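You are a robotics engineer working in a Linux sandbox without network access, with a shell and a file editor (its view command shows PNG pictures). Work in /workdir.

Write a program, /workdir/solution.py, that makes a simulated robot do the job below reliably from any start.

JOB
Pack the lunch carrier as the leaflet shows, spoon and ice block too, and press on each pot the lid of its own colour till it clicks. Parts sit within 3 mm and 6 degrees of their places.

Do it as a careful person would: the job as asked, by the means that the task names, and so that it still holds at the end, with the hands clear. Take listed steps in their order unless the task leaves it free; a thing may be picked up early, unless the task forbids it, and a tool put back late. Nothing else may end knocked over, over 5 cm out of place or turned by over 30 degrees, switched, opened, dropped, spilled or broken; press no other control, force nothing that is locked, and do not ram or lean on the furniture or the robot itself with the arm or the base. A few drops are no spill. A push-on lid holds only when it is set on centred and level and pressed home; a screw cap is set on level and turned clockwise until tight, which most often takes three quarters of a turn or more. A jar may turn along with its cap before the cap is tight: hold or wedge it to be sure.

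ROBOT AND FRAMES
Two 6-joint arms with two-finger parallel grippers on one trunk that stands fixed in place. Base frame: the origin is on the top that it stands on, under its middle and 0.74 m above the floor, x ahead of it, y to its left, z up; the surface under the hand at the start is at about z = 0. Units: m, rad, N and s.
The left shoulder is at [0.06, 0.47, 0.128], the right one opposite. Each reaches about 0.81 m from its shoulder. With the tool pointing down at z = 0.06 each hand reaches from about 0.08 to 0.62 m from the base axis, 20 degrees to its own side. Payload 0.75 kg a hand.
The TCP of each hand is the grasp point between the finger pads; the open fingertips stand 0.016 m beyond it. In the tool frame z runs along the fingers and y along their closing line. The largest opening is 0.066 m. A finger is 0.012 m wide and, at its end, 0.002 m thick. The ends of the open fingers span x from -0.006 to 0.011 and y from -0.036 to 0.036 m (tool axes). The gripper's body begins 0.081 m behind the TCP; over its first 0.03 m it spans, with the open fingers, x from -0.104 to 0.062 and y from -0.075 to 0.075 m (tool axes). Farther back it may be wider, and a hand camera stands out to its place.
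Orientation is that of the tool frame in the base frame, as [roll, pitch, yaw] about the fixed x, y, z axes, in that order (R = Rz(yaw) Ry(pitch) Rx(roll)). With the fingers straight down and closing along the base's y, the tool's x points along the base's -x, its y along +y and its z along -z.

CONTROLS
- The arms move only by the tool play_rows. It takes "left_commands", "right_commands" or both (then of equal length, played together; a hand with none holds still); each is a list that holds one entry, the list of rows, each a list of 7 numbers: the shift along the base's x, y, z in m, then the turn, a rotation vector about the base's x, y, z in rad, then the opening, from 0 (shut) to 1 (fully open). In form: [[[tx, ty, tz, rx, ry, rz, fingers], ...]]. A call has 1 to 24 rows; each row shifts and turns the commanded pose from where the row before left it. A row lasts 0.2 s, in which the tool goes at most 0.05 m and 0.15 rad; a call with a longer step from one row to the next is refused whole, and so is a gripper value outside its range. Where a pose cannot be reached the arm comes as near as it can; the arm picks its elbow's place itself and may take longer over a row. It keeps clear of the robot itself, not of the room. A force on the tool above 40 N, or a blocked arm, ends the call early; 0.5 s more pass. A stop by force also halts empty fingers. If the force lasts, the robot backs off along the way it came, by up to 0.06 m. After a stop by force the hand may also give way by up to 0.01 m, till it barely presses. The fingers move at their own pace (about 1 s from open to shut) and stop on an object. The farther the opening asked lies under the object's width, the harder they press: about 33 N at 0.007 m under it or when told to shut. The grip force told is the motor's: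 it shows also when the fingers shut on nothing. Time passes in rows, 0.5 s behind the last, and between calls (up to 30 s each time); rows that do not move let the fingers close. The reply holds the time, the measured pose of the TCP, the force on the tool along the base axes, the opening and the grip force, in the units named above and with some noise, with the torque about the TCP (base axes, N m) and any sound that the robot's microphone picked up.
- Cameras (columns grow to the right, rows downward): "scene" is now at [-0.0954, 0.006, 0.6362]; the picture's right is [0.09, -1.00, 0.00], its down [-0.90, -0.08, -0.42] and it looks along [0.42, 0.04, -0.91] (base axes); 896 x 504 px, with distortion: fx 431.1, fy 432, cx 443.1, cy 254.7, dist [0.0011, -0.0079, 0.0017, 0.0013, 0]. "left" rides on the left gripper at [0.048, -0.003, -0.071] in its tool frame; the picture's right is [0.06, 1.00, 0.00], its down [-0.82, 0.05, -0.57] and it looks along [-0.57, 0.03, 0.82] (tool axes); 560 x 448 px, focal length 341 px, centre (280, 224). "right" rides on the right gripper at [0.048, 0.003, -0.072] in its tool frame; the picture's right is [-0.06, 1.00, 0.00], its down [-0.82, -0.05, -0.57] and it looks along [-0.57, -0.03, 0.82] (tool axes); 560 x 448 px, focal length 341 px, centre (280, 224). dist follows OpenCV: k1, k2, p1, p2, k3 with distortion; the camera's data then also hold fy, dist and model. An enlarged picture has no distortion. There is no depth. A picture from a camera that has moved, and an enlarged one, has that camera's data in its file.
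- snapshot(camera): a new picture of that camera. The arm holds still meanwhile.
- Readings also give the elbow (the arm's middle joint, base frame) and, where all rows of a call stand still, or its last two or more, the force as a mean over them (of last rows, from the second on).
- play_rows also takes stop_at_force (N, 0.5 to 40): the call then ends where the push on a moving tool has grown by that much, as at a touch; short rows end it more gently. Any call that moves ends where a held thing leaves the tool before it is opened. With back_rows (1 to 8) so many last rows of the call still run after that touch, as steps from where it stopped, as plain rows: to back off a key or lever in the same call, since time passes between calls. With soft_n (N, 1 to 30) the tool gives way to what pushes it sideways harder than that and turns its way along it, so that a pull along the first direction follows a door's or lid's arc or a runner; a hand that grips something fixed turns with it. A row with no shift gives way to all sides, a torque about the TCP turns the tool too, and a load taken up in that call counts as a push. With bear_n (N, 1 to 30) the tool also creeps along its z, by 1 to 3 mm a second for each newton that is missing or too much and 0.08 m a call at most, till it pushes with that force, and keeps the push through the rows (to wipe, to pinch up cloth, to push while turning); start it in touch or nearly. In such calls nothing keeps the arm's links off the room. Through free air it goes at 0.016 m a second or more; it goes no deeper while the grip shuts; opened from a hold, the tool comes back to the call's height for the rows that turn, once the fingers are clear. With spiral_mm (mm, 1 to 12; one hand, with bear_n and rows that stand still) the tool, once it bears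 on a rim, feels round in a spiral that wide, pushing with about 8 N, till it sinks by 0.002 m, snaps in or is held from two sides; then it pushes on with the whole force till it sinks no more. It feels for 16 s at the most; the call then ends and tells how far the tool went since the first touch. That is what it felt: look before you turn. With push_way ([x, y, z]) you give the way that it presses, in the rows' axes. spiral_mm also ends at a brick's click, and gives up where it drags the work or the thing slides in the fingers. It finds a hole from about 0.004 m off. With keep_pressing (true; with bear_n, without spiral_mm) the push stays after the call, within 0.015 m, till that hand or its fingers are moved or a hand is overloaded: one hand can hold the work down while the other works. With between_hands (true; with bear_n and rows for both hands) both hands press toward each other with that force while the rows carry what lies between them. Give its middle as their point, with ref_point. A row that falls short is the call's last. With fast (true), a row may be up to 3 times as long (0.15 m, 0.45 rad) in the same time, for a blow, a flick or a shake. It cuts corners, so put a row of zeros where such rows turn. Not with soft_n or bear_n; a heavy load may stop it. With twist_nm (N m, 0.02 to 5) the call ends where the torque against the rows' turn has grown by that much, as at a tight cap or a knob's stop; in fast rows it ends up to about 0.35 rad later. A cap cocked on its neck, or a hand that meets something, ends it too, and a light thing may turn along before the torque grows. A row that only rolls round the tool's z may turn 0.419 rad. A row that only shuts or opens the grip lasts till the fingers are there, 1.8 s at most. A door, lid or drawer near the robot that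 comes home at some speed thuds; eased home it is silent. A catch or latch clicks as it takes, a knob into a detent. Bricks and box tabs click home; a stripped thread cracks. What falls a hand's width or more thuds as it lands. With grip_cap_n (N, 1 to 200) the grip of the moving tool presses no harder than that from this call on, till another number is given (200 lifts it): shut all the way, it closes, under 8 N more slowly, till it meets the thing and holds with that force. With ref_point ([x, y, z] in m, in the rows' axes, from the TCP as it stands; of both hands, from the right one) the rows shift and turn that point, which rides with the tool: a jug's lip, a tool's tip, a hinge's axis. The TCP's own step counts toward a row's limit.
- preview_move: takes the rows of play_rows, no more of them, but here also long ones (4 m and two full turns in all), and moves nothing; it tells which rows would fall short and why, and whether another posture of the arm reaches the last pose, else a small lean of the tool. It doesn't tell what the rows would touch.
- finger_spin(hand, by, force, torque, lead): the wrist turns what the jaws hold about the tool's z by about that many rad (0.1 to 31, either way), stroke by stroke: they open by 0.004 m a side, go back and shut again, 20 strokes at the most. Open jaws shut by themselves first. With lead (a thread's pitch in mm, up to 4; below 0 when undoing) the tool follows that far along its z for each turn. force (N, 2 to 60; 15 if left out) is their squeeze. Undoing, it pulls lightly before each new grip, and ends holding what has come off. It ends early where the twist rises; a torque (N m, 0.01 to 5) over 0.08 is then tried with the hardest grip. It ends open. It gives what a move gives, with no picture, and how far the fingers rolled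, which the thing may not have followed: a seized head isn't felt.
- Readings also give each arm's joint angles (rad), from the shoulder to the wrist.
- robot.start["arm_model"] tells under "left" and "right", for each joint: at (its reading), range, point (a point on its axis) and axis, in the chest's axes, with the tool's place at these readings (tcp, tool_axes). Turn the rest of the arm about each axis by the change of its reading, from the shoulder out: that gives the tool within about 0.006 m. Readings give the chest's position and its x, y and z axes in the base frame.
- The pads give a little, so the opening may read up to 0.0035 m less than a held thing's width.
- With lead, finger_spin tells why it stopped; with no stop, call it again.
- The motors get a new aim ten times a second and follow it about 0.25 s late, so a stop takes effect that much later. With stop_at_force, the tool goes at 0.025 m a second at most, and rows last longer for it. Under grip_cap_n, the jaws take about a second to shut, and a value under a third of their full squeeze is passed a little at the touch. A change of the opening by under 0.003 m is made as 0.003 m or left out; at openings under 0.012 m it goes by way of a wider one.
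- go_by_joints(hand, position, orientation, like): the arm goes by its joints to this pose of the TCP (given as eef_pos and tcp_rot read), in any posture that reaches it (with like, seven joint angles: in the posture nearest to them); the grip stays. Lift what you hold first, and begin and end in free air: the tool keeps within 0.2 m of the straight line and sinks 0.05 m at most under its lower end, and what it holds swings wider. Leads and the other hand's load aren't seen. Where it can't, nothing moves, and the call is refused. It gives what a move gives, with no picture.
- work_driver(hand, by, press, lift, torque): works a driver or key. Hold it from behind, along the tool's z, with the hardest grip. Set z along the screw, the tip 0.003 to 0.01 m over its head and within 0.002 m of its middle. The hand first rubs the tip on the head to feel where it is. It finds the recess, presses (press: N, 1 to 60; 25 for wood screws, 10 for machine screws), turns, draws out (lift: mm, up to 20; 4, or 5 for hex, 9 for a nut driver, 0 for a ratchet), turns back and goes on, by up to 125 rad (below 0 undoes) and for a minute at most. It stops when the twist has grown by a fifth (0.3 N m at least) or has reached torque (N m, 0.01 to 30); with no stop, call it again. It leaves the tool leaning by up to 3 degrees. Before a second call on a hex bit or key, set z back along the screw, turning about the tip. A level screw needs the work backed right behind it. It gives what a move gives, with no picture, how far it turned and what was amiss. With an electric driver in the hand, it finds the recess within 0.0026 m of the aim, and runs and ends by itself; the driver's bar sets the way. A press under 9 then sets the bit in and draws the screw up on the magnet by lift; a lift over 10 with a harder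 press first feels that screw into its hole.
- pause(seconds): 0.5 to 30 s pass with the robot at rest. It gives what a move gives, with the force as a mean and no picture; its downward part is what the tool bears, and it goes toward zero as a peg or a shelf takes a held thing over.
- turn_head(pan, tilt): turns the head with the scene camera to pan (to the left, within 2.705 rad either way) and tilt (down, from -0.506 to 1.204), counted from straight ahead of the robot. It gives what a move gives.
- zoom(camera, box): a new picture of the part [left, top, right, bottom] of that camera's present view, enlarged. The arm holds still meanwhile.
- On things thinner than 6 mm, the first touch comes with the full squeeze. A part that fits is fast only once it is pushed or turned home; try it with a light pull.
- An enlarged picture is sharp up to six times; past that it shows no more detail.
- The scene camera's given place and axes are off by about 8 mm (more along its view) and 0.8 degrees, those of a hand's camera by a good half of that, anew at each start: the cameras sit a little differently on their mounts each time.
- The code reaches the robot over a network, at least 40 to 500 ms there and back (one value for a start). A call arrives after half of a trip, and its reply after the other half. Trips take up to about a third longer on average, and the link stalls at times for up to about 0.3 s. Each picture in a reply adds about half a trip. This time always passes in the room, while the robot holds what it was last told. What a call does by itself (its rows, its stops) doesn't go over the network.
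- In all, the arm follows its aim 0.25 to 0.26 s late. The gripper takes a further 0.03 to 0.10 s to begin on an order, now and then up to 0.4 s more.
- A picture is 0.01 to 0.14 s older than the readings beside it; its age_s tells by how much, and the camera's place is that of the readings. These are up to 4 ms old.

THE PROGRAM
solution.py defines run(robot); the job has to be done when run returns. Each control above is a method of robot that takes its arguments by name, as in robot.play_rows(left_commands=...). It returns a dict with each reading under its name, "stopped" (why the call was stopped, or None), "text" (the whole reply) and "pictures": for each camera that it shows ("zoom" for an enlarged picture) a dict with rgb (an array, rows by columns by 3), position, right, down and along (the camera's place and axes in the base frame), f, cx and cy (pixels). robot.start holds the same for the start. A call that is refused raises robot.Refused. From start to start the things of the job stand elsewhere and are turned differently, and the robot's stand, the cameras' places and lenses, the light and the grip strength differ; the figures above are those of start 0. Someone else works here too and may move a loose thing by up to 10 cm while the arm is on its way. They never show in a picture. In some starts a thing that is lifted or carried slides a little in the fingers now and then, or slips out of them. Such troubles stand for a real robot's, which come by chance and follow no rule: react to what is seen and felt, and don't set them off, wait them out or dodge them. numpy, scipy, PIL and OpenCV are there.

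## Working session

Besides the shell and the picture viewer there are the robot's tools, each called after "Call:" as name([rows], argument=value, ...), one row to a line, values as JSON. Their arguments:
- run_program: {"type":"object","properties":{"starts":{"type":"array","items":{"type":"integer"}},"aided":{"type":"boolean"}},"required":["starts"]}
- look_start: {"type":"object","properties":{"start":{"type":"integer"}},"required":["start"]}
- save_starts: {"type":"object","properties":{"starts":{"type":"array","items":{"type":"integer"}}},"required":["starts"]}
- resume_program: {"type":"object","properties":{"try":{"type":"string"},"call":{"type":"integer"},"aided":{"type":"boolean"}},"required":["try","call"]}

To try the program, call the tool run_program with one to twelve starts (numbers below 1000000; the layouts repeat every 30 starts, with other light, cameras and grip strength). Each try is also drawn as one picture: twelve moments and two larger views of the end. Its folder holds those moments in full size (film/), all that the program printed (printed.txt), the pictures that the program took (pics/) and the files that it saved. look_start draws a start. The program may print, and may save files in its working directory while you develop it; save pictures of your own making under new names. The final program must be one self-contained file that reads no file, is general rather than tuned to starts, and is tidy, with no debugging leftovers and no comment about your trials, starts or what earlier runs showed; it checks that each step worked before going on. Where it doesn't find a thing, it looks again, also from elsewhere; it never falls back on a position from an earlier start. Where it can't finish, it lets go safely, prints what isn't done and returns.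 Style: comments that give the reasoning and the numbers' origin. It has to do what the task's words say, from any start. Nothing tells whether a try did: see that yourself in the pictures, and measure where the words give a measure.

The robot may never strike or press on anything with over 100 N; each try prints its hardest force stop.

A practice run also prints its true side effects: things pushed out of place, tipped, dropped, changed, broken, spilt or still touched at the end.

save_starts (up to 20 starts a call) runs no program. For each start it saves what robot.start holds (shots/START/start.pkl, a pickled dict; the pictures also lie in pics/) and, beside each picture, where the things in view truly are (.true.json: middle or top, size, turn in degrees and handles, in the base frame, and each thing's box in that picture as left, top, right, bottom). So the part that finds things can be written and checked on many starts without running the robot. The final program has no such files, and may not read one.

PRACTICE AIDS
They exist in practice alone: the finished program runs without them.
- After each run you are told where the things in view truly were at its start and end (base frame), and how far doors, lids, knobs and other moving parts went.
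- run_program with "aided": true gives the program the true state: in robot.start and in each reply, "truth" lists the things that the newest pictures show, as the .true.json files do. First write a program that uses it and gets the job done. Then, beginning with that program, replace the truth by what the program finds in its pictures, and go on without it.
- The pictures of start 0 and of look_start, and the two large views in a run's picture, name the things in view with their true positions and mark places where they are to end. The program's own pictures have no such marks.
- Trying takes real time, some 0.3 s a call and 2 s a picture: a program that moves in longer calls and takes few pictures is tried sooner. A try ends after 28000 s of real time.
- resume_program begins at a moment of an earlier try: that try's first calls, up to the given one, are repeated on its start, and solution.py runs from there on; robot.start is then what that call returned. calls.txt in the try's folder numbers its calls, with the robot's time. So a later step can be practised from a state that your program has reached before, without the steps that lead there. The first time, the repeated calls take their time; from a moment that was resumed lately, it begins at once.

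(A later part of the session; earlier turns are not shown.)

```bash
cd /workdir && ls && ls dev runs | head -100 && wc -l src/*.py && cat dev/exp_drop.py && cat dev/build.py
```

```text
__pycache__
dev
pics
runs
shots
solution.py
src
start0
dev:
a.png
b.png
build.py
cal0.pkl
car0.py
car1.pkl
car1.py
col0.py
cr0.py
data.py
devtail.py
ed.py
exp_drop.py
exp_flip.py
explib.py
fing0.py
fr0.py
fr1.py
kin.py
kin0.py
kin1.py
lag.py
leaf0.py
mont.py
off.py
parts0.py
plot.py
pot0.py
rep.py
replay.py
resume.py
s2.py
sheet.py
sheet0.png
sheet1.png
sheet2.png
sheet3.png
sheet4.png
show.py
show2.py
sol.py
t1.py
t_find.py
t_loc.py
t_log.py
t_loose.py
t_one.py
t_plan.py
t_sat.py
t_search.py
t_sil.py
v0.py
viz.py
x1.py
x2.py

runs:
002_start1
004_start0
005_start0
005_start4
006_start4
007_start4
008_start4
009_start4
010_start1
010_start4
011_start1
012_start1
012_start2
012_start3
012_start5
012_start6
012_start7
013_start1
013_start2
013_start3
014_start10
014_start11
014_start12
014_start13
014_start14
014_start15
014_start8
014_start9
015_start13
016_start11
016_start14
016_start8
017_start8
018_start13
018_start16
018_start17
018_start18
018_start19
018_start20
018_start21
018_start22
018_start23
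  153 src/p0_geom.py
  150 src/p1_shapes.py
  226 src/p2_vision.py
   83 src/p3_belief.py
  175 src/p4_find.py
  253 src/p5_plan.py
  134 src/p6_arm.py
  650 src/p7_job.py
 1824 total
_insert=Job.insert; _R=[None]; _DROPS=[]
def insert(self,arm,seat):
    if _R[0] is None: _R[0]=np.random.default_rng(int(abs(self.calibration.x).sum()*1e7)%2**31)
    r=_R[0]; part=self.held
    if part not in _DROPS and r.random()<{'pot':.3,'lid':.45}.get(part.kind,.4):
        _DROPS.append(part); stage=r.integers(3); entry={'spoon':.027,'lid':PLATE_TOP+.044}.get(part.kind,RIM_TOP)-seat[2,3]
        goal=lambda h:self.calibration.carrier()@raised(seat,h)@inv(self.in_hand); top=goal(CARRY_HEIGHT+.003-seat[2,3])
        off=r.uniform(-1,1,2)*(.05,.015,.01)[stage]; G=pose(p=(*off,0))@(top if stage<2 else goal(entry+.02))
        if stage==0: G=pose(G[:3,:3]@ry(r.uniform(-.3,.3))@rz(r.uniform(-.3,.3)),G[:3,3]+(0,0,.01))
        if not np.isfinite(strain(self.calibration.joints_for(arm.hand,G))): G=top
        self.travel(arm,G); arm.opening=opening_for(self.grasp.width); arm.play([np.zeros(6)]*3); arm.go_straight(raised(arm.tool,.03),STEADY); arm.set_opening(0)
        dev('say','DROP',str(part),stage); raise Trouble('dropped')
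    _insert(self,arm,seat)
Job.insert=insert
import glob,sys
def build(dev=True,out='/workdir/solution.py',tail=None):
    src=''.join(open(f).read() for f in sorted(glob.glob('/workdir/src/p*.py')))
    if not dev: src=''.join(l for l in src.splitlines(True) if '#DEV' not in l)
    if dev: src+='\n\n'+open('/workdir/dev/devtail.py').read()
    if tail: src+='\n\n'+open(tail).read()
    open(out,'w').write(src.rstrip('\n')+'\n')
if __name__=='__main__':
    build('final' not in sys.argv,tail=next((a for a in sys.argv[1:] if a.endswith('.py')),None))
    build(False,'/workdir/dev/sol.py')
```

```bash
cd /workdir && cat src/p7_job.py | sed -n 1,330p
```

```text
# ---------------------------------------------------------------- the job

LID_RISE = 0.0347       # a lid that is home has its underside this far over that of its pot
MOST_TROUBLES = 7       # with one part, before it is given up
HEAD_TILT = 1.07        # shows the whole top and the leaflet's lower half
ON_THE_TOP = spread([0.004, 0.004, 0.0004], [0.004, 0.004, 0.08])       # doubt about a part that stands there
PERCHED = spread([0.005, 0.005, 0.01], 0.15)       # and about one that has fallen onto something
IN_THE_FINGERS = spread([0.003, 0.0005, 0.003], [0.01, 0.04, 0.012])   # tool axes: the pads leave x, z and pitch free


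class Part:
    """pose: where it lies loose, if known. seated: its pose in the carrier's frame, once packed."""

    def __init__(self, kind, colour, well=None):
        self.kind, self.colour, self.well = kind, colour, well
        self.shape, self.pose, self.seated = SHAPES[kind], None, None
        self.handled = self.clicked = self.done = False
        self.troubles = 0

    def __str__(self):
        return f'{self.colour} {self.kind}'


class Job:
    def __init__(self, robot):
        self.robot, self.calibration = robot, Calibration()
        self.arms = {hand: Arm(robot, hand, self.calibration) for hand in SIDE}
        self.calibrated, self.leaflet, self.carrier_known = set(), None, False
        self.parts, self.shunned = [], []
        self.held = self.grasp = self.in_hand = None      # the part in the fingers; its pose in the tool frame

    # ------------------------------------------------------------ what is where

    def pose_of(self, part):
        return part.pose if part.seated is None else self.calibration.carrier() @ part.seated

    def solids(self, parts):
        return [solid for part in parts if part is not self.held and self.pose_of(part) is not None
                for solid in placed(self.pose_of(part), part.shape.solids)]

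    def obstacles(self, but=None):
        solids = self.solids(self.others(but))
        if self.carrier_known:
            solids += placed(self.calibration.carrier(), carrier_shape().solids)
        if self.leaflet is not None:
            solids += placed(self.leaflet, LEAFLET.solids)
        return Obstacles(solids, self.shunned)

    def blockers(self, view, parts):
        """The solids of these parts and of the held one, in the camera's frame."""
        solids = placed(inv(self.calibration.camera(view)), self.solids(parts))
        if self.held and view.camera != 'scene':
            solids += placed(inv(self.calibration.mount(view.camera)) @ self.in_hand, self.held.shape.solids)
        return solids

    def others(self, part):
        return [other for other in self.parts if other is not part]

    def twins(self, part):
        """A pot's lid, or a lid's pot; none for the other parts."""
        return [other for other in self.others(part) if other.colour == part.colour]

    def seat(self, part):
        """Where a part belongs, in the carrier's frame. A pot has play, so a lid can centre it."""
        if part.kind == 'spoon':
            return SPOON_SEAT
        return flat(*WELLS[part.well], 0, PLATE_TOP + (LID_RISE if part.kind == 'lid' else 0))

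    def apart(self, view, part):
        """The view without the other part of the same colour, whose edges would mislead."""
        return view.without(placed(inv(self.calibration.camera(view)), self.solids(self.twins(part))))

    # ------------------------------------------------------------ seeing

    def scene_view(self):
        return View('scene', self.robot.snapshot(camera='scene')['pictures']['scene'])

    def enlarged(self, view, points):
        pixels = view.pixels(apply(inv(self.calibration.camera(view)), points))
        half = np.maximum(np.ptp(pixels, axis=0) / 2 + 12, view.size / 12)
        half = np.minimum((half / view.size).max(), 0.5) * view.size
        middle = np.clip((pixels.min(axis=0) + pixels.max(axis=0)) / 2, half, view.size - half)
        frame = [int(round(v)) for v in np.r_[middle - half, middle + half]]
        return View('scene', self.robot.zoom(camera='scene', box=frame)['pictures']['zoom'])

    def carrier_members(self):
        """Only its own edges count: what is packed has too much play to tell where it is."""
        return [Member(carrier_shape([part.well for part in self.parts if part.seated is not None]))]

    def carrier_in(self, view):
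        return lambda x: inv(self.calibration.camera(view, x)) @ self.calibration.carrier(x)

    def see_carrier(self, view):
        """Learns from a view of the carrier, and tells how many points of its edges were found."""
        relation = self.carrier_in(view)
        self.calibration.loosen_carrier(0.0003)
        members, blockers = self.carrier_members(), self.blockers(view, self.parts)
        expected, doubt = self.calibration.expect(relation)
        found = best_fit(view, members, expected, doubt, blockers, 8)
        if found.share < 0.8:
            # It is light and may have been nudged. To believe that takes a clearly better fit.
            nudged = best_fit(view, members, expected, doubt + spread([0.005, 0.005, 0], [0, 0, 0.033]), blockers, 16)
            if nudged.count * nudged.share > max(45, 1.3 * found.count * found.share):
                found = nudged
                self.calibration.loosen_carrier(0.005)
        dev('fit', 'carrier', view, members, found, blockers, expected)  #DEV
        if found.share < 0.5 or found.count < 30:
            return 0
        self.calibration.learn(relation, found)
        return found.count

    def find_carrier(self, view):
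        yaws = np.arange(0, np.pi, np.pi / 24)
        frames = [flat(0, 0, yaw, PLATE_TOP) for yaw in yaws]
        k, (x, y, _) = rectangle_search(view, self.calibration.camera(view), frames, (0.125, 0.102), [0.016] * 3)
        before = yaw_of(self.calibration.carrier())

        def merit(yaw):
            """Only the wells tell which way round it is; once they are filled, memory must."""
            if any(part.seated is not None for part in self.parts):
                return np.cos(yaw - before)
            self.calibration.reset_carrier(flat(x, y, yaw), 0.008)
            expected, doubt = self.calibration.expect(self.carrier_in(view))
            return best_fit(view, self.carrier_members(), expected, doubt, tries=4).count
        self.calibration.reset_carrier(flat(x, y, max(yaws[k], yaws[k] + np.pi, key=merit)), 0.008)
        return self.see_carrier(view)

    def find_leaflet(self, view):
        """The leaflet faces the robot within some degrees. Its lowest 0.1 m stands out against the wood."""
        camera = self.calibration.camera(view)
        yaws = np.radians(np.arange(-114, -65, 3))
        k, (x, y, _) = rectangle_search(view, camera, [flat(0, 0, yaw) @ BOARD @ flat(0, 0.05) for yaw in yaws],
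                                        (0.21, 0.05), (0.014, 0.014, 0))
        doubt = spread([0.01, 0.01, 0.002], [0.004, 0.004, 0.04])
        found = fit(view, [Member(LEAFLET)], inv(camera) @ flat(x, y, yaws[k]), doubt)
        dev('fit', 'leaflet', view, [Member(LEAFLET)], found, [], inv(camera) @ flat(x, y, yaws[k]))  #DEV
        T = camera @ found.pose
        return flat(T[0, 3], T[1, 3], yaw_of(T)) if found.share > 0.35 else None

    def read_leaflet(self, view):
        """The colours of the five wells, read off the leaflet's view from above; None if unclear."""
        board = self.leaflet @ BOARD
        view = self.enlarged(view, apply(board, ring(0.06, 0.045, 0, 0, *np.mean([PLAN[2], PLAN[3]], axis=0))))
        # The five squares are sampled together, at whichever shift shows the most colour in all of them.
        square, steps = np.linspace(-0.009, 0.009, 5), np.arange(-0.02, 0.021, 0.002)
        points = grid(steps, steps)[:, None, None] + np.c_[PLAN, np.zeros(5)][:, None] + grid(square, square)
        pixels = view.pixels(apply(inv(self.calibration.camera(view)) @ board, points))
        levels = np.stack([view.sample(pixels, np.minimum(tint(view.rgb, colour), 0.8)).mean(axis=2)
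                           for colour in POT_COLOURS], axis=2)
        best = levels[levels.max(axis=2).sum(axis=1).argmax()]
        colours = [POT_COLOURS[k] for k in best.argmax(axis=1)]
        dev('say', 'plan', colours, best.max(axis=1).round(2), np.sort(best, axis=1)[:, -2].round(2))  #DEV
        return colours if len(set(colours)) == 5 and best.max(axis=1).min() > 0.2 else None

    def spot_upright(self, view, part):
        """The pose in which an upright part best explains a patch of its colour, if well enough."""
        camera = self.calibration.camera(view)
        packed = [self.pose_of(twin) for twin in self.twins(part) if twin.seated is not None]
        least = 0.72 if part.colour in POT_COLOURS else 0.55
        guesses = [guess_pose(view, camera, part.kind, blob) for blob in blobs(view, part.colour)]
        for score, T in sorted(guesses, key=lambda guess: -guess[0]):
            if score > least and all(np.linalg.norm((T - twin)[:2, 3]) > 0.045 for twin in packed):
                return T @ flat(0, 0, np.pi) if part.kind == 'spoon' and bowl_shows(view, inv(camera) @ T) < 0 else T
        return None

    def spot_fallen(self, view, part, before):
        """A part's pose, however it lies, from enlarged views of where it was and of its colour's patches."""
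        camera = self.calibration.camera(view)
        places = [view.on_plane(camera, middle_of(blob), 0.02) for blob in blobs(view, part.colour)]
        places = [place for place in places if on_table(*place[:2])]
        if before is not None:
            places = sorted(places, key=lambda place: np.linalg.norm(place - before[:3, 3])) + [before[:3, 3]]
        best = 0.0, None
        for place in places[:6]:
            if best[0] < 120:
                found = self.search(self.enlarged(view, place + ring(0.07, 0.07, 0)), part)
                best = max(best, found, key=lambda option: option[0])
        return best[1]

    def search(self, view, part):
        """Merit and pose of the best fit of a part to any patch of its colour, on the top or on other things."""
        camera, obstacles, options = self.calibration.camera(view), self.obstacles(part), [(0.0, None)]
        blockers, alone = self.blockers(view, self.others(part)), self.apart(view, part)
        # Only the ice block is so slim that it could be upset without having been in the fingers.
        rests = RESTS[part.kind] if part.handled or part.kind == 'ice block' else (0,)
        for blob in sorted(blobs(view, part.colour), key=cv2.contourArea)[-4:]:
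            pixel = middle_of(blob)
            place = view.on_plane(camera, pixel, 0.03)
            floors = (0, PLATE_TOP, RIM_TOP, 0.05) if obstacles.distance(place[None]) < 0.045 else (0,)
            for floor in floors if on_table(*place[:2]) else ():
                doubt = PERCHED if floor else ON_THE_TOP + spread(0.001, 0.005)
                # A perched lid may well lie on its own pot, so that one cannot be left out then.
                merit, T = locate(view if floor else alone, camera, part.kind, part.colour, rests, pixel, floor, doubt, blockers)
                if merit and floor and obstacles.distance(apply(T, part.shape.solids[0].pose[None, :3, 3])) > -0.008:
                    options.append((0.8 * merit, T))      # the freer fit has it easier
                elif merit and not floor and obstacles.distance(apply(T, CORNERS[part.kind])) > -0.003:
                    options.append((merit, T))
        dev('say', 'search', str(part), [(round(m), round(np.degrees(lean_of(T))), T[:3, 3].round(3)) for m, T in options[1:]])  #DEV
        return max(options, key=lambda option: option[0])

    def survey(self):
        """Finds the carrier, the leaflet and all loose parts, with the arms out of the way. What is
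        not found is sought again with the head turned and the arms elsewhere."""
        sought = None
        for pan, tilt, stand in ((0, HEAD_TILT, 0), (0, 0.95, 1), (0.5, 1.1, 1), (-0.5, 1.1, 1), (0, 1.2, 2)):
            for arm in self.arms.values():
                self.park(arm, stand)
            self.robot.turn_head(pan=pan, tilt=tilt)
            view = self.scene_view()
            if sought is None or not self.carrier_known:
                self.carrier_known = bool((self.carrier_known and self.see_carrier(view)) or self.find_carrier(view))
            if not self.parts:
                self.leaflet = self.find_leaflet(view)
                colours = self.leaflet is not None and self.read_leaflet(view)
                if not colours:
                    continue
                # The leaflet's order: back row of pots, front row, their lids likewise, spoon and ice.
                self.parts = [Part(kind, colours[well], well) for kind in ('pot', 'lid') for well in range(5)]
                self.parts += [Part('spoon', 'pink'), Part('ice block', 'blue', ICE_WELL)]
            if sought is None:
                sought = [part for part in self.parts if part.seated is None and part is not self.held]
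                places = {part: part.pose for part in sought}
            for part in sought:
                part.pose = None if part.handled else self.spot_upright(view, part)
            for part in sought:
                if part.pose is None:
                    part.pose = self.spot_fallen(view, part, places[part])
            sought = [part for part in sought if part.pose is None]
            dev('say', 'survey', pan, self.carrier_known, [str(part) for part in sought])  #DEV
            if self.carrier_known and not sought:
                break
        if not (self.carrier_known and self.parts):
            raise Trouble('the carrier or the leaflet was not found')

    def see_fingers(self, view):
        """The fingers' outlines tell how the camera truly sits on the gripper."""
        def relation(x):
            return inv(self.calibration.mount(view.camera, x))
        members = [Member(finger_shape(view.width))]
        found = best_fit(view, members, *self.calibration.expect(relation), tries=8)
        dev('fit', 'fingers', view, members, found, [], relation(self.calibration.x))  #DEV
        if found.share > 0.55:
            self.calibration.learn(relation, found)
        return found.share > 0.55

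    def see_loose(self, view, part):
        """Measures a loose part in a hand's view, where it was or wherever and however else it shows."""
        blockers, alone = self.blockers(view, self.others(part)), self.apart(view, part)
        shape = TUMBLED[part.kind] if part.handled else part.shape

        def measure(guess):
            frame = resting(part.kind, guess)[0]
            members, under = [Member(shape, part.colour, inv(frame))], guess @ frame
            level = under[2, 3] < 0.006 and lean_of(under) < 0.08
            if level:
                under = flat(*under[:2, 3], yaw_of(under))

            def relation(x):
                return inv(self.calibration.camera(view, x)) @ under
            expected, doubt = self.calibration.expect(relation)
            doubt = doubt + (ON_THE_TOP if level else PERCHED)
            found = best_fit(alone if level else view, members, expected, doubt, blockers, 6, 0.9)
            dev('fit', str(part), view, members, found, blockers, expected)  #DEV
            camera = self.calibration.camera(view)
            merit = merit_of(view, camera, part.kind, part.colour, camera @ found.pose @ inv(frame), found)
            return merit, found, frame, relation if level else None
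        merit, found, frame, relation = measure(part.pose)
        stands = upright(part.pose) and merit > found.count * found.share
        if found.share < 0.8 or (part.handled and not stands):
            better, guess = self.search(view, part)
            if better > 1.15 * merit:
                merit, found, frame, relation = measure(guess)
        if not merit:
            raise Trouble(f'the {part} is not where it was')
        if relation:
            self.calibration.learn(relation, found, ON_THE_TOP)
        under = self.calibration.camera(view) @ found.pose
        T = (flat(*under[:2, 3], yaw_of(under), under[2, 3]) if relation else under) @ inv(frame)
        # Of the poses that look alike, the nearest to the old. The spoon's bowl may be out of view.
        alike = [T @ flat(0, 0, yaw) for yaw in np.linspace(0, 2 * np.pi, max(SYMMETRY[part.kind], 2), endpoint=False)]
        part.pose = max(alike, key=lambda T: np.trace(inv(part.pose) @ T))

    def see_held(self, view):
        """Measures how the held part sits in the fingers, as it may have slid; tells whether it is seen."""
        part, mount = self.held, self.calibration.mount(view.camera)
        to_part = np.eye(6)
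        to_part[:3, :3] = to_part[3:, 3:] = self.in_hand[:3, :3].T
        to_part[:3, 3:] = self.in_hand[:3, :3].T @ np.cross(np.eye(3), self.in_hand[:3, 3] - (0.003, 0, 0.01)).T
        members, before = [Member(part.shape, part.colour)], inv(mount) @ self.in_hand
        doubt = to_part @ IN_THE_FINGERS @ to_part.T
        found = fit(view, members, before, doubt * 0.03)
        for widen, enough in ((1, 0.9), (9, 0.7)):
            if found.share < enough:
                slid = best_fit(self.apart(view, part), members, before, doubt * widen, (), 12, 0.92)
                slid = fit(view, members, slid.pose, doubt * 0.03)
                found = slid if slid.count > 1.08 * found.count else found
        dev('fit', 'held ' + str(part), view, members, found, [], before)  #DEV
        if found.share < 0.55 or found.count < 30:
            return False
        self.in_hand = mount @ found.pose
        return True

    def see_packed(self, view, part, seat):
        """A part's pose in the carrier's frame, measured near its seat; None if it is not seen there."""
        carrier = inv(self.calibration.camera(view)) @ self.calibration.carrier()
        others = [other for other in self.others(part) if part.kind != 'lid' or other not in self.twins(part)]
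        blockers = self.blockers(view, others) + placed(carrier, carrier_shape().solids[1:])
        members = [Member(part.shape, part.colour)]
        found = best_fit(self.apart(view, part), members, carrier @ seat, spread(0.002, 0.04), blockers, 4, 0.7)
        dev('fit', 'packed ' + str(part), view, members, found, blockers, carrier @ seat)  #DEV
        return inv(carrier) @ found.pose if found.share > 0.55 and found.count > 30 else None

    # ------------------------------------------------------------ moving

    def lowest(self, tool):
        """Height of the fingertips, or of what they hold, with the tool at this pose."""
        points = [FINGERTIP] if not self.held else apply(self.in_hand, CORNERS[self.held.kind])
        return apply(tool, points)[:, 2].min()

    def rise(self, arm):
        """Straight up, till the fingers and what they hold are over everything on the top."""
        for _ in range(3):
            lacking = CARRY_HEIGHT - self.lowest(arm.tool)
            if lacking > 0.005:
                arm.go_straight(raised(arm.tool, lacking), STEADY)

    def travel(self, arm, goal):
        """Up, round to over the goal and down to it."""
        self.rise(arm)
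        load = apply(self.in_hand, CORNERS[self.held.kind]) if self.held else None
```

```bash
cd /workdir && cat src/p7_job.py | sed -n 330,660p
```

```text
        load = apply(self.in_hand, CORNERS[self.held.kind]) if self.held else None
        lacking = max(0, CARRY_HEIGHT - self.lowest(goal))
        opening = max(arm.width, arm.opening)
        arm.go(sweep(self.calibration, arm.hand, arm.tool, raised(goal, lacking), self.obstacles(), opening, load))
        if lacking > 0.008:
            arm.go_straight(goal, STEADY)

    def park(self, arm, stand=0):
        """Beside the work, where the arm hides least from the head."""
        x, y, z = ((0.33, 0.5, 0.25), (0.16, 0.76, 0.25), (0.3, 0.3, 0.3))[stand]
        side = SIDE[arm.hand]
        goal = tool_pose((x, side * y, z), np.arctan2(side * (y - 0.47), x - 0.06))
        if np.linalg.norm(arm.miss(goal)[:3]) > 0.04:
            self.travel(arm, goal)

    def take_over(self, hand):
        """Clears the way for one arm, and before its first use lets it learn its errors."""
        arm = self.arms[hand]
        for other in self.arms.values():
            if other is not arm:
                self.park(other)
        if hand not in self.calibrated:
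            self.calibrate(arm)
            self.calibrated.add(hand)
        return arm

    def calibrate(self, arm):
        """Views of the carrier from three sides and heights set the joints' errors apart."""
        foot, good, fingers = shoulder(arm.hand)[:2], 0, False
        arm.opening = FULL_OPENING
        for turn, height in ((0, 0.2), (1.2, 0.16), (-1.2, 0.12), (0, 0.15), (0.6, 0.2)):
            middle = self.calibration.carrier()[:2, 3]
            heading = np.arctan2(*(middle - foot)[::-1]) + turn
            out = middle - 0.07 * np.array([np.cos(heading), np.sin(heading)]) - foot
            spot = foot + out * min(1, 0.49 / np.linalg.norm(out))
            self.travel(arm, tool_pose((*spot, height), np.arctan2(*(middle - spot)[::-1])))
            view = arm.look()
            fingers = self.see_fingers(view) or fingers
            good += self.see_carrier(view) > 100
            if fingers and good >= 3:
                return
        raise Trouble(f'the {arm.hand} camera does not make out the carrier')

    # ------------------------------------------------------------ picking and placing

    def pick(self, arm, part, grasp):
        planned = part.pose
        arm.opening = opening_for(grasp.width)
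        self.travel(arm, look_pose(part.pose @ grasp.tool, part.kind, part.pose))
        # It is measured from afar, and again from just over it in case someone has moved it since.
        for look in range(4):
            before = part.pose
            self.see_loose(arm.look(), part)
            change = untwist(inv(planned) @ part.pose)
            if np.linalg.norm(change[:3]) > 0.035 or np.linalg.norm(change[3:]) > 0.35:
                raise Amiss(f'the {part} has moved')
            if look and np.linalg.norm((part.pose - before)[:3, 3]) < 0.003:
                break
            arm.settle(backed_off(part.pose @ grasp.tool, part.kind, part.pose, 0.008), 0.002)
        goal, part.handled = part.pose @ grasp.tool, True
        arm.lower(goal, 10)
        if arm.miss(goal)[2] < -0.005:
            raise Trouble(f'the fingers met something at the {part}')
        for _ in range(3):
            miss = arm.miss(goal)
            if abs(miss[2]) > (0.0018 if GRIP_HEIGHT[part.kind] < 0.01 else 0.004) or np.hypot(*miss[:2]) > 0.0025:
                arm.feel(goal, 12)
        arm.set_opening(0)
        if not self.gripping(arm, grasp):
            raise Trouble(f'the fingers did not shut on the {part}')
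        # The pads centre the part and turn it square to them.
        self.held, self.grasp, self.in_hand = part, grasp, inv(grasp.tool)
        self.in_hand[[0, 2], 3] = (inv(arm.tool) @ part.pose)[[0, 2], 3]
        dev('say', 'picked', str(part), arm.width, (arm.miss(goal) * 1e3).round(1))  #DEV
        self.rise(arm)

    def gripping(self, arm, grasp):
        """The pads give, so the opening reads up to 3.5 mm less than the width between them."""
        return -0.0045 < arm.width - grasp.width < 0.003

    def check_grip(self, arm):
        if not self.gripping(arm, self.grasp):
            raise Trouble(f'the {self.held} slipped out of the fingers')

    def measure_held(self, arm):
        self.check_grip(arm)
        view = arm.look()
        if not self.see_held(view):
            raise Trouble(f'the {self.held} is not seen in the fingers')
        return view

    def release(self, arm):
        """Opens and draws the fingers back along themselves, to where the camera has the part in view."""
        part, self.held = self.held, None
        part.pose = arm.tool @ self.in_hand
        arm.set_opening(opening_for(self.grasp.width))
        tool = arm.tool
        clear = backed_off(tool, part.kind, part.pose, 0.01)
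        arm.go(straight(tool, clear, 0.01) + [look_pose(tool, part.kind, part.pose)], STEADY)

    def set_down(self, arm, spot):
        part = self.held
        self.travel(arm, raised(spot, CARRY_HEIGHT) @ inv(self.in_hand))
        self.check_grip(arm)
        self.see_held(arm.look())
        arm.go_straight(raised(spot, 0.025) @ inv(self.in_hand), STEADY)
        arm.lower(raised(spot, -0.003) @ inv(self.in_hand), 7)
        self.release(arm)
        part.pose = spot
        self.see_loose(arm.look(), part)

    def vantage(self, arm, view):
        """The pose nearby from which the camera best sees the carrier past what the fingers hold."""
        mount, obstacles, carrier = self.calibration.mount(arm.hand), self.obstacles(), self.calibration.carrier()
        around, held = self.solids(self.parts), placed(inv(mount) @ self.in_hand, self.held.shape.solids)

        def merit(offset):
            tool = pose(p=rz(heading_of(arm.tool)) @ offset) @ arm.tool
            back, q = inv(tool @ mount), self.calibration.joints_for(arm.hand, tool)
            normals = visible_outline(view, self.carrier_members(), back @ carrier, placed(back, around) + held)[1]
            # Edges must run both ways to fix a place.
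            return (np.log(1 + min(np.linalg.eigvalsh(normals.T @ normals)[0], 80)) - 8 * np.linalg.norm(offset) -
                    0.3 * (strain(q) + crowding(arm.hand, q, tool, arm.width, obstacles)))
        offset = max(product((-0.1, -0.06, -0.03, 0, 0.04), (-0.06, -0.03, 0, 0.03, 0.06), (0, 0.03)), key=merit)
        return pose(p=rz(heading_of(arm.tool)) @ offset) @ arm.tool

    def insert(self, arm, seat):
        """Lowers the held part onto its seat (carrier's frame), and presses it home if it is a lid."""
        part, snaps = self.held, arm.snaps
        entry = {'spoon': 0.027, 'lid': PLATE_TOP + 0.044}.get(part.kind, RIM_TOP) - seat[2, 3]

        def goal(height):
            return self.calibration.carrier() @ raised(seat, height) @ inv(self.in_hand)

        def is_in():
            """A lid rests 2 mm high till it is pressed. Anything much higher sits on a rim."""
            dev('say', 'down', (arm.miss(goal(0)) * 1e3).round(1), arm.force)  #DEV
            return arm.miss(goal(0))[2] > -0.004 or (part.kind == 'lid' and arm.snaps > snaps)

        for attempt in range(4):
            self.travel(arm, goal(CARRY_HEIGHT + 0.003 - seat[2, 3]))
            view = self.measure_held(arm)
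            if self.see_carrier(view) < 120:
                self.travel(arm, self.vantage(arm, view))
                if not self.see_carrier(self.measure_held(arm)):
                    raise Trouble('the carrier is not where it was')
                self.travel(arm, goal(CARRY_HEIGHT + 0.003 - seat[2, 3]))
            arm.go_straight(goal(entry + 0.02), STEADY)
            self.see_carrier(self.measure_held(arm))
            arm.settle(goal(entry + 0.005), 0.001)
            dev('say', 'hover', (arm.miss(goal(entry + 0.005)) * 1e3).round(1))  #DEV
            arm.lower(goal(-0.003), 8)
            # Feeling round for the hole can drag the light carrier: it is for a part that is still
            # up on the rim after a fresh aim.
            if attempt and part.kind != 'spoon' and not is_in() and -arm.miss(goal(0))[2] > 0.55 * entry:
                arm.seek()
            if is_in():
                break
        else:
            raise Trouble(f'the {part} does not go in')
        if part.kind == 'lid':
            part.clicked = part.clicked or arm.snaps > snaps or self.press(arm)
        self.release(arm)
        self.check_packed(arm, part)

    def check_packed(self, arm, part):
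        view, seat = arm.look(), self.seat(part)
        self.see_carrier(view)
        seen = self.see_packed(view, part, seat)
        dev('say', 'packed', str(part), None if seen is None else (untwist(inv(seat) @ seen) * 1e3).round(1))  #DEV
        if seen is None or not sits_well(part.kind, seat, seen):
            part.done, part.seated = False, None
            part.pose = self.calibration.carrier() @ (seat if seen is None else seen)
            raise (Trouble if seen is None else Amiss)(f'the {part} does not sit in its place')
        part.done, part.seated, part.pose = part.kind != 'lid' or part.clicked, seat, None

    def press(self, arm):
        """Pushes down, some 4 N more each time, till the lid snaps; tells whether it did. The arm
        yields like a spring, the softer the farther it reaches out."""
        reach = np.linalg.norm(arm.tool[:2, 3] - shoulder(arm.hand)[:2])
        step, snaps, top, pushed = np.array([0, 0, -0.0105 * reach ** 2, 0, 0, 0]), arm.snaps, arm.tool[2, 3], 0
        while arm.snaps == snaps and pushed < 16 and arm.force[2] < 35 and top - arm.tool[2, 3] < 0.008:
            pushed = 0 if arm.play([step / 2, step / 2, 0 * step]) else pushed + 1
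            dev('say', 'press', round((top - arm.tool[2, 3]) * 1e3, 1), arm.force, arm.width, arm.snaps - snaps)  #DEV
            if not pushed:
                break
        if pushed:
            arm.play([-step * pushed / 3] * 3)
        return arm.snaps > snaps

    def review(self, part):
        """Checks a packed part from close by. A lid that has not clicked is pressed with the shut fingertips."""
        T = self.pose_of(part)
        options = grasp_options(self.calibration, part.kind, T, self.obstacles(part))
        if not options:
            raise Trouble(f'no arm reaches the {part}')
        grasp = min(options.values(), key=lambda option: option[0])[1]
        arm, outlook = self.take_over(grasp.hand), look_pose(T @ grasp.tool, part.kind, T)
        arm.opening = FULL_OPENING
        self.travel(arm, outlook)
        self.check_packed(arm, part)
        if part.done:
            return
        T, snaps = self.pose_of(part), arm.snaps
        touch = raised(T @ grasp.tool, heights('lid', T).max() - apply(T @ grasp.tool, FINGERTIP)[2])
        arm.set_opening(0)
        arm.settle(raised(touch, 0.008), 0.003)
        arm.lower(raised(touch, -0.003), 8)
        part.clicked = arm.snaps > snaps or self.press(arm)
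        arm.go_straight(outlook, STEADY)
        arm.set_opening(FULL_OPENING)
        self.check_packed(arm, part)
        if not part.done:
            part.seated, part.pose = None, self.pose_of(part)       # to be taken off and set on anew
            raise Amiss(f'the {part} did not click')

    def audit(self):
        """Looks over what is packed with the head's camera. What seems amiss is due for a review."""
        covered = [self.twins(part)[0] for part in self.parts if part.kind == 'lid' and part.seated is not None]
        packed = [part for part in self.parts if part.done and part not in covered]
        if not packed:
            return
        for arm in self.arms.values():
            self.park(arm)
        self.robot.turn_head(pan=0, tilt=HEAD_TILT)
        view = self.enlarged(self.scene_view(), apply(self.calibration.carrier(), ring(0.14, 0.12, 0.03)))
        if not self.see_carrier(view):
            raise Trouble('the carrier is not where it was')
        for part in packed:
            seen = self.see_packed(view, part, part.seated)
            dev('say', 'audit', str(part), None if seen is None else (untwist(inv(part.seated) @ seen) * 1e3).round(1))  #DEV
            part.done = seen is not None and sits_well(part.kind, part.seated, seen)

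    def pack(self, part):
        """One pick and place: to the part's seat, or to a spot from where it can get there."""
        carrier = self.calibration.carrier()
        move = plan_move(self.calibration, part.kind, part.pose, carrier @ self.seat(part), self.obstacles(part))
        dev('say', 'MOVE', str(part), move.grasp.hand, round(move.cost, 2), round(np.degrees(np.arcsin(move.grasp.tool[2, 0]))), move.target[:3, 3].round(3))  #DEV
        arm, place = self.take_over(move.grasp.hand), part.pose
        try:
            self.pick(arm, part, move.grasp)
            place = move.target
            if heights(part.kind, move.target).min() > 0.005:
                self.insert(arm, inv(carrier) @ move.target)
            else:
                self.set_down(arm, move.target)
        except Trouble:
            self.shunned.append(place @ move.grasp.tool)
            raise

    def recover(self):
        """Gets the hands clear, finds everything anew and puts down what is still held."""
        if self.held and not self.gripping(self.arms[self.grasp.hand], self.grasp):
            self.held.pose, self.held = flat(*self.arms[self.grasp.hand].tool[:2, 3]), None
        for arm in self.arms.values():
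            if arm.opening == 0 and not self.held:
                arm.set_opening(opening_for(arm.width))
        try:
            self.survey()
        finally:
            if self.held:
                arm, kind = self.arms[self.grasp.hand], self.held.kind
                attitude = inv(resting(kind, arm.tool @ self.in_hand)[0])
                grasp = self.grasp._replace(tool=inv(self.in_hand))
                self.set_down(arm, put_aside(self.calibration, kind, grasp, attitude, self.obstacles()).target)

    def next_part(self):
        for part in self.parts:
            if not part.done and part.troubles < MOST_TROUBLES and (part.kind != 'lid' or self.twins(part)[0].done):
                return part
        return None

    def do(self):
        """Takes the parts in turn. What is packed is looked over before each new kind of part, and at the end."""
        astray, audited, troubles = True, 'pot', 0
        for _ in range(100):
            part = None
            try:
                if astray:
                    self.recover()
                astray, part = False, self.next_part()
                due = part and part.kind
                dev('mark', str(part))  #DEV
                if part and part.seated is not None:
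                    self.review(part)
                elif due != audited:
                    self.audit()
                    audited = due
                elif part is None:
                    break
                elif part.pose is None:
                    raise Trouble(f'the {part} was not found')
                else:
                    self.pack(part)
            except (Trouble, self.robot.Refused) as trouble:
                print(trouble)
                dev('say', 'TROUBLE', trouble)  #DEV
                astray, troubles = not isinstance(trouble, Amiss), troubles + 1
                if part:
                    part.troubles += 1
                dev('mark', 'trouble')  #DEV
                if troubles > 4 * MOST_TROUBLES and not self.held:
                    break
        try:
            for arm in self.arms.values():
                self.park(arm)
        except (Trouble, self.robot.Refused) as trouble:
            print(trouble)
        missing = [str(part) for part in self.parts if not part.done] if self.parts else ['everything']
        print('Not done: ' + ', '.join(missing) if missing else 'The carrier is packed.')


def sits_well(kind, seat, T):
    """The task allows 3 mm and 6 degrees. The spoon can lie anywhere along its cradles; a part that
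    is down in a well cannot be that far off, so there the limit only leaves room for the measurement."""
    error, limit = untwist(inv(seat) @ T), 0.0025 if kind == 'spoon' else 0.004
    return np.hypot(*error[:2]) < limit and abs(error[2]) < 0.0045 and np.linalg.norm(error[3:]) < 0.1


def run(robot):
    Job(robot).do()
```

Call:
run_program(starts=[1,2,3,5,6,7], aided=true)

```text
start 1: the program ran to its end; ended at 1418 s after 614 calls; force stops 0; side effects: none; picture: runs/026_start1/film.png
truly, at the start (base frame, m): lunch carrier middle [0.352, -0.116, 0.014], turned -99.0 degrees; carrot pot middle [0.102, -0.049, 0.022], turned -108.0 degrees; pea pot middle [0.328, 0.194, 0.022], turned 123.0 degrees; plum pot middle [0.31, 0.278, 0.022], turned 163.0 degrees; mango pot middle [0.427, 0.104, 0.022], turned -102.0 degrees; beetroot pot middle [0.496, 0.193, 0.022], turned 73.0 degrees; ice block middle [0.131, 0.027, 0.032], turned -179.0 degrees; feeding spoon middle [0.427, -0.444, 0.006], turned 65.0 degrees; orange pot lid middle [0.091, -0.317, 0.007], turned -43.0 degrees; green pot lid middle [0.138, -0.202, 0.007], turned -156.0 degrees; purple pot lid middle [0.21, -0.478, 0.007], turned -108.0 degrees; yellow pot lid middle [0.313, -0.329, 0.007], turned 27.0 degrees; red pot lid middle [0.415, -0.321, 0.007], turned -109.0 degrees; leaflet middle [0.599, -0.118, 0.133], turned -87.0 degrees
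truly, at the end (base frame, m): lunch carrier middle [0.353, -0.116, 0.014], turned -99.0 degrees; carrot pot middle [0.424, -0.045, 0.032], turned 81.0 degrees; pea pot middle [0.413, -0.124, 0.032], turned 81.0 degrees; plum pot middle [0.4, -0.205, 0.032], turned -9.0 degrees; mango pot middle [0.346, -0.034, 0.032], turned 81.0 degrees; beetroot pot middle [0.334, -0.112, 0.032], turned 82.0 degrees; ice block middle [0.322, -0.192, 0.042], turned 82.0 degrees; feeding spoon middle [0.273, -0.096, 0.024], turned -99.0 degrees; orange pot lid middle [0.424, -0.045, 0.052], turned 81.0 degrees; green pot lid middle [0.413, -0.124, 0.052], turned 171.0 degrees; purple pot lid middle [0.4, -0.205, 0.052], turned -99.0 degrees; yellow pot lid middle [0.346, -0.034, 0.052], turned 81.0 degrees; red pot lid middle [0.334, -0.112, 0.052], turned 172.0 degrees
dropped
dropped
dropped
stopped in row 17 (right hand): the held thing left the tool; the commanded pose is now the measured one
dropped
the yellow lid has moved
dropped
The carrier is packed.
real 1227 cpu 156 pics 145

start 2: the program ran to its end; ended at 1338 s after 577 calls; force stops 0; side effects: none; picture: runs/026_start2/film.png
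truly, at the start (base frame, m): lunch carrier middle [0.304, 0.052, 0.014], turned -99.0 degrees; carrot pot middle [0.302, 0.351, 0.022], turned -116.0 degrees; pea pot middle [0.112, 0.039, 0.022], turned -16.0 degrees; plum pot middle [0.119, 0.272, 0.022], turned 113.0 degrees; mango pot middle [0.391, 0.468, 0.022], turned 32.0 degrees; beetroot pot middle [0.316, 0.258, 0.022], turned 53.0 degrees; ice block middle [0.231, 0.44, 0.032], turned -145.0 degrees; feeding spoon middle [0.261, -0.304, 0.006], turned 36.0 degrees; orange pot lid middle [0.253, -0.149, 0.007], turned -14.0 degrees; green pot lid middle [0.116, 0.134, 0.007], turned -102.0 degrees; purple pot lid middle [0.419, -0.226, 0.007], turned -52.0 degrees; yellow pot lid middle [0.066, -0.297, 0.007], turned -111.0 degrees; red pot lid middle [0.108, -0.124, 0.007], turned -61.0 degrees; leaflet middle [0.548, 0.076, 0.133], turned -91.0 degrees
truly, at the end (base frame, m): lunch carrier middle [0.304, 0.052, 0.014], turned -99.0 degrees; carrot pot middle [0.377, 0.121, 0.032], turned -99.0 degrees; pea pot middle [0.365, 0.041, 0.032], turned -9.0 degrees; plum pot middle [0.352, -0.038, 0.032], turned -99.0 degrees; mango pot middle [0.301, 0.21, 0.03], turned 150.0 degrees; beetroot pot middle [0.284, 0.054, 0.032], turned -99.0 degrees; ice block middle [0.272, -0.025, 0.042], turned 81.0 degrees; feeding spoon middle [0.223, 0.072, 0.024], turned -99.0 degrees; orange pot lid middle [0.371, 0.082, 0.038], turned -95.0 degrees; green pot lid middle [0.365, 0.041, 0.052], turned 81.0 degrees; purple pot lid middle [0.352, -0.038, 0.052], turned -99.0 degrees; yellow pot lid middle [0.066, -0.297, 0.007], turned -111.0 degrees; red pot lid middle [0.284, 0.054, 0.052], turned -99.0 degrees
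the green pot has moved
dropped
the green pot has moved
dropped
the fingers met something at the yellow pot
the fingers met something at the yellow pot
the fingers met something at the yellow pot
the fingers met something at the yellow pot
no arm has room to move the pot
no arm has room to move the pot
dropped
the orange lid has moved
the fingers did not shut on the orange lid
the fingers did not shut on the orange lid
the orange lid has moved
the orange lid has moved
the orange lid has moved
dropped
the fingers met something at the blue ice block
Not done: yellow pot, orange lid, yellow lid
real 1415 cpu 411 pics 149

start 3: the program ran to its end; ended at 3482 s after 1591 calls; force stops 0; side effects: none; picture: runs/026_start3/film.png
truly, at the start (base frame, m): lunch carrier middle [0.306, -0.1, 0.014], turned -90.0 degrees; carrot pot middle [0.308, 0.126, 0.022], turned -113.0 degrees; pea pot middle [0.311, 0.226, 0.022], turned -146.0 degrees; plum pot middle [0.104, 0.093, 0.022], turned -121.0 degrees; mango pot middle [0.396, 0.281, 0.022], turned 120.0 degrees; beetroot pot middle [0.111, -0.152, 0.022], turned 138.0 degrees; ice block middle [0.173, 0.285, 0.032], turned 33.0 degrees; feeding spoon middle [0.394, -0.549, 0.006], turned 22.0 degrees; orange pot lid middle [0.327, -0.324, 0.007], turned 100.0 degrees; green pot lid middle [0.057, -0.283, 0.007], turned -17.0 degrees; purple pot lid middle [0.167, -0.302, 0.007], turned -95.0 degrees; yellow pot lid middle [0.235, -0.523, 0.007], turned 105.0 degrees; red pot lid middle [0.479, -0.387, 0.007], turned -67.0 degrees; leaflet middle [0.524, -0.098, 0.133], turned -90.0 degrees
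truly, at the end (base frame, m): lunch carrier middle [0.306, -0.1, 0.014], turned -90.0 degrees; carrot pot middle [0.368, -0.02, 0.032], turned 0.0 degrees; pea pot middle [0.368, -0.099, 0.032], turned 90.0 degrees; plum pot middle [0.368, -0.179, 0.032], turned -180.0 degrees; mango pot middle [0.286, -0.019, 0.032], turned 90.0 degrees; beetroot pot middle [0.286, -0.101, 0.032], turned 180.0 degrees; ice block middle [0.286, -0.181, 0.042], turned -90.0 degrees; feeding spoon middle [0.222, -0.094, 0.024], turned -90.0 degrees; orange pot lid middle [0.368, -0.02, 0.052], turned -90.0 degrees; green pot lid middle [0.368, -0.099, 0.052], turned 0.0 degrees; purple pot lid middle [0.368, -0.179, 0.052], turned -90.0 degrees; yellow pot lid middle [0.3, -0.059, 0.038], turned -175.0 degrees; red pot lid middle [0.286, -0.101, 0.052], turned 90.0 degrees
the green pot has moved
dropped
dropped
dropped
dropped
the yellow lid has moved
the yellow lid has moved
the fingers met something at the yellow lid
the yellow lid has moved
the yellow lid has moved
the yellow lid is not where it was
dropped
the yellow pot does not sit in its place
the yellow pot has moved
Not done: yellow pot, yellow lid
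real 3485 cpu 949 pics 413

start 5: the program ran to its end; ended at 958 s after 450 calls; force stops 0; side effects: none; picture: runs/026_start5/film.png
truly, at the start (base frame, m): lunch carrier middle [0.306, 0.0, 0.014], turned -90.0 degrees; carrot pot middle [0.091, 0.288, 0.022], turned -121.0 degrees; pea pot middle [0.369, 0.419, 0.022], turned 115.0 degrees; plum pot middle [0.313, 0.176, 0.022], turned 161.0 degrees; mango pot middle [0.411, 0.302, 0.022], turned 39.0 degrees; beetroot pot middle [0.177, 0.372, 0.022], turned 148.0 degrees; ice block middle [0.453, 0.157, 0.032], turned -123.0 degrees; feeding spoon middle [0.42, -0.396, 0.006], turned -126.0 degrees; orange pot lid middle [0.268, -0.194, 0.007], turned 100.0 degrees; green pot lid middle [0.391, -0.249, 0.007], turned 42.0 degrees; purple pot lid middle [0.309, -0.342, 0.007], turned 180.0 degrees; yellow pot lid middle [0.143, -0.163, 0.007], turned -73.0 degrees; red pot lid middle [0.046, -0.328, 0.007], turned -76.0 degrees; leaflet middle [0.6, -0.052, 0.133], turned -91.0 degrees
truly, at the end (base frame, m): lunch carrier middle [0.307, 0.001, 0.014], turned -90.0 degrees; carrot pot middle [0.367, 0.081, 0.032], turned -90.0 degrees; pea pot middle [0.369, 0.001, 0.032], turned 0.0 degrees; plum pot middle [0.367, -0.08, 0.032], turned 0.0 degrees; mango pot middle [0.288, 0.081, 0.032], turned 0.0 degrees; beetroot pot middle [0.288, 0.001, 0.032], turned -180.0 degrees; ice block middle [0.314, -0.078, 0.035], turned 0.0 degrees; feeding spoon middle [0.224, 0.006, 0.024], turned -90.0 degrees; orange pot lid middle [0.367, 0.081, 0.052], turned 0.0 degrees; green pot lid middle [0.369, 0.001, 0.052], turned 90.0 degrees; purple pot lid middle [0.367, -0.08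, 0.052], turned -90.0 degrees; yellow pot lid middle [0.288, 0.081, 0.052], turned 0.0 degrees; red pot lid middle [0.288, 0.001, 0.052], turned -180.0 degrees
dropped
dropped
the blue ice block has moved
the blue ice block is not where it was
no arm has room to move the ice block
no arm has room to move the ice block
no arm has room to move the ice block
the blue ice block has moved
Not done: blue ice block
real 874 cpu 126 pics 110

start 6: the program ran to its end; ended at 865 s after 446 calls; force stops 0; side effects: none; picture: runs/026_start6/film.png
truly, at the start (base frame, m): lunch carrier middle [0.349, 0.028, 0.014], turned 78.0 degrees; carrot pot middle [0.222, 0.243, 0.022], turned -51.0 degrees; pea pot middle [0.056, 0.116, 0.022], turned 31.0 degrees; plum pot middle [0.384, 0.3, 0.022], turned -81.0 degrees; mango pot middle [0.134, -0.009, 0.022], turned -50.0 degrees; beetroot pot middle [0.536, 0.293, 0.022], turned -15.0 degrees; ice block middle [0.197, 0.409, 0.032], turned 85.0 degrees; feeding spoon middle [0.441, -0.327, 0.006], turned 118.0 degrees; orange pot lid middle [0.308, -0.181, 0.007], turned 54.0 degrees; green pot lid middle [0.126, -0.201, 0.007], turned 5.0 degrees; purple pot lid middle [0.322, -0.289, 0.007], turned -88.0 degrees; yellow pot lid middle [0.249, -0.376, 0.007], turned -153.0 degrees; red pot lid middle [0.149, -0.1, 0.007], turned -136.0 degrees; leaflet middle [0.609, 0.007, 0.133], turned -89.0 degrees
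truly, at the end (base frame, m): lunch carrier middle [0.349, 0.028, 0.014], turned 78.0 degrees; carrot pot middle [0.273, -0.037, 0.032], turned -12.0 degrees; pea pot middle [0.289, 0.041, 0.032], turned -102.0 degrees; plum pot middle [0.307, 0.118, 0.032], turned -102.0 degrees; mango pot middle [0.352, -0.054, 0.032], turned -12.0 degrees; beetroot pot middle [0.367, 0.023, 0.032], turned 77.0 degrees; ice block middle [0.384, 0.102, 0.042], turned -102.0 degrees; feeding spoon middle [0.428, 0.002, 0.024], turned 77.0 degrees; orange pot lid middle [0.273, -0.037, 0.052], turned 78.0 degrees; green pot lid middle [0.289, 0.041, 0.052], turned -12.0 degrees; purple pot lid middle [0.307, 0.118, 0.052], turned -12.0 degrees; yellow pot lid middle [0.352, -0.054, 0.052], turned -102.0 degrees; red pot lid middle [0.367, 0.023, 0.052], turned 167.0 degrees
the yellow pot has moved
dropped
dropped
dropped
dropped
the blue ice block has moved
the blue ice block has moved
The carrier is packed.
real 807 cpu 137 pics 114

start 7: the program ran to its end; ended at 818 s after 467 calls; force stops 0; side effects: none; picture: runs/026_start7/film.png
truly, at the start (base frame, m): lunch carrier middle [0.336, -0.005, 0.014], turned 103.0 degrees; carrot pot middle [0.077, 0.275, 0.022], turned -82.0 degrees; pea pot middle [0.21, 0.36, 0.022], turned -158.0 degrees; plum pot middle [0.367, 0.324, 0.022], turned 176.0 degrees; mango pot middle [0.288, 0.328, 0.022], turned 3.0 degrees; beetroot pot middle [0.564, 0.289, 0.022], turned -169.0 degrees; ice block middle [0.16, 0.046, 0.032], turned 92.0 degrees; feeding spoon middle [0.303, -0.452, 0.006], turned -51.0 degrees; orange pot lid middle [0.523, -0.353, 0.007], turned 65.0 degrees; green pot lid middle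 [0.111, -0.171, 0.007], turned 57.0 degrees; purple pot lid middle [0.143, -0.274, 0.007], turned 47.0 degrees; yellow pot lid middle [0.249, -0.293, 0.007], turned 178.0 degrees; red pot lid middle [0.093, -0.024, 0.007], turned -89.0 degrees; leaflet middle [0.585, -0.025, 0.133], turned -89.0 degrees
truly, at the end (base frame, m): lunch carrier middle [0.336, -0.005, 0.014], turned 103.0 degrees; carrot pot middle [0.293, -0.097, 0.032], turned -78.0 degrees; pea pot middle [0.277, -0.017, 0.032], turned -167.0 degrees; plum pot middle [0.259, 0.059, 0.032], turned 103.0 degrees; mango pot middle [0.371, -0.079, 0.032], turned 103.0 degrees; beetroot pot middle [0.354, -0.002, 0.032], turned -167.0 degrees; ice block middle [0.336, 0.078, 0.042], turned 103.0 degrees; feeding spoon middle [0.418, 0.007, 0.024], turned 103.0 degrees; orange pot lid middle [0.293, -0.097, 0.052], turned 103.0 degrees; green pot lid middle [0.277, -0.017, 0.052], turned 103.0 degrees; purple pot lid middle [0.259, 0.059, 0.052], turned 13.0 degrees; yellow pot lid middle [0.371, -0.079, 0.052], turned -168.0 degrees; red pot lid middle [0.354, -0.002, 0.052], turned 13.0 degrees
dropped
the yellow pot has moved
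stopped in row 8 (left hand): the held thing left the tool; the commanded pose is now the measured one
dropped
dropped
The carrier is packed.
real 735 cpu 98 pics 115
```

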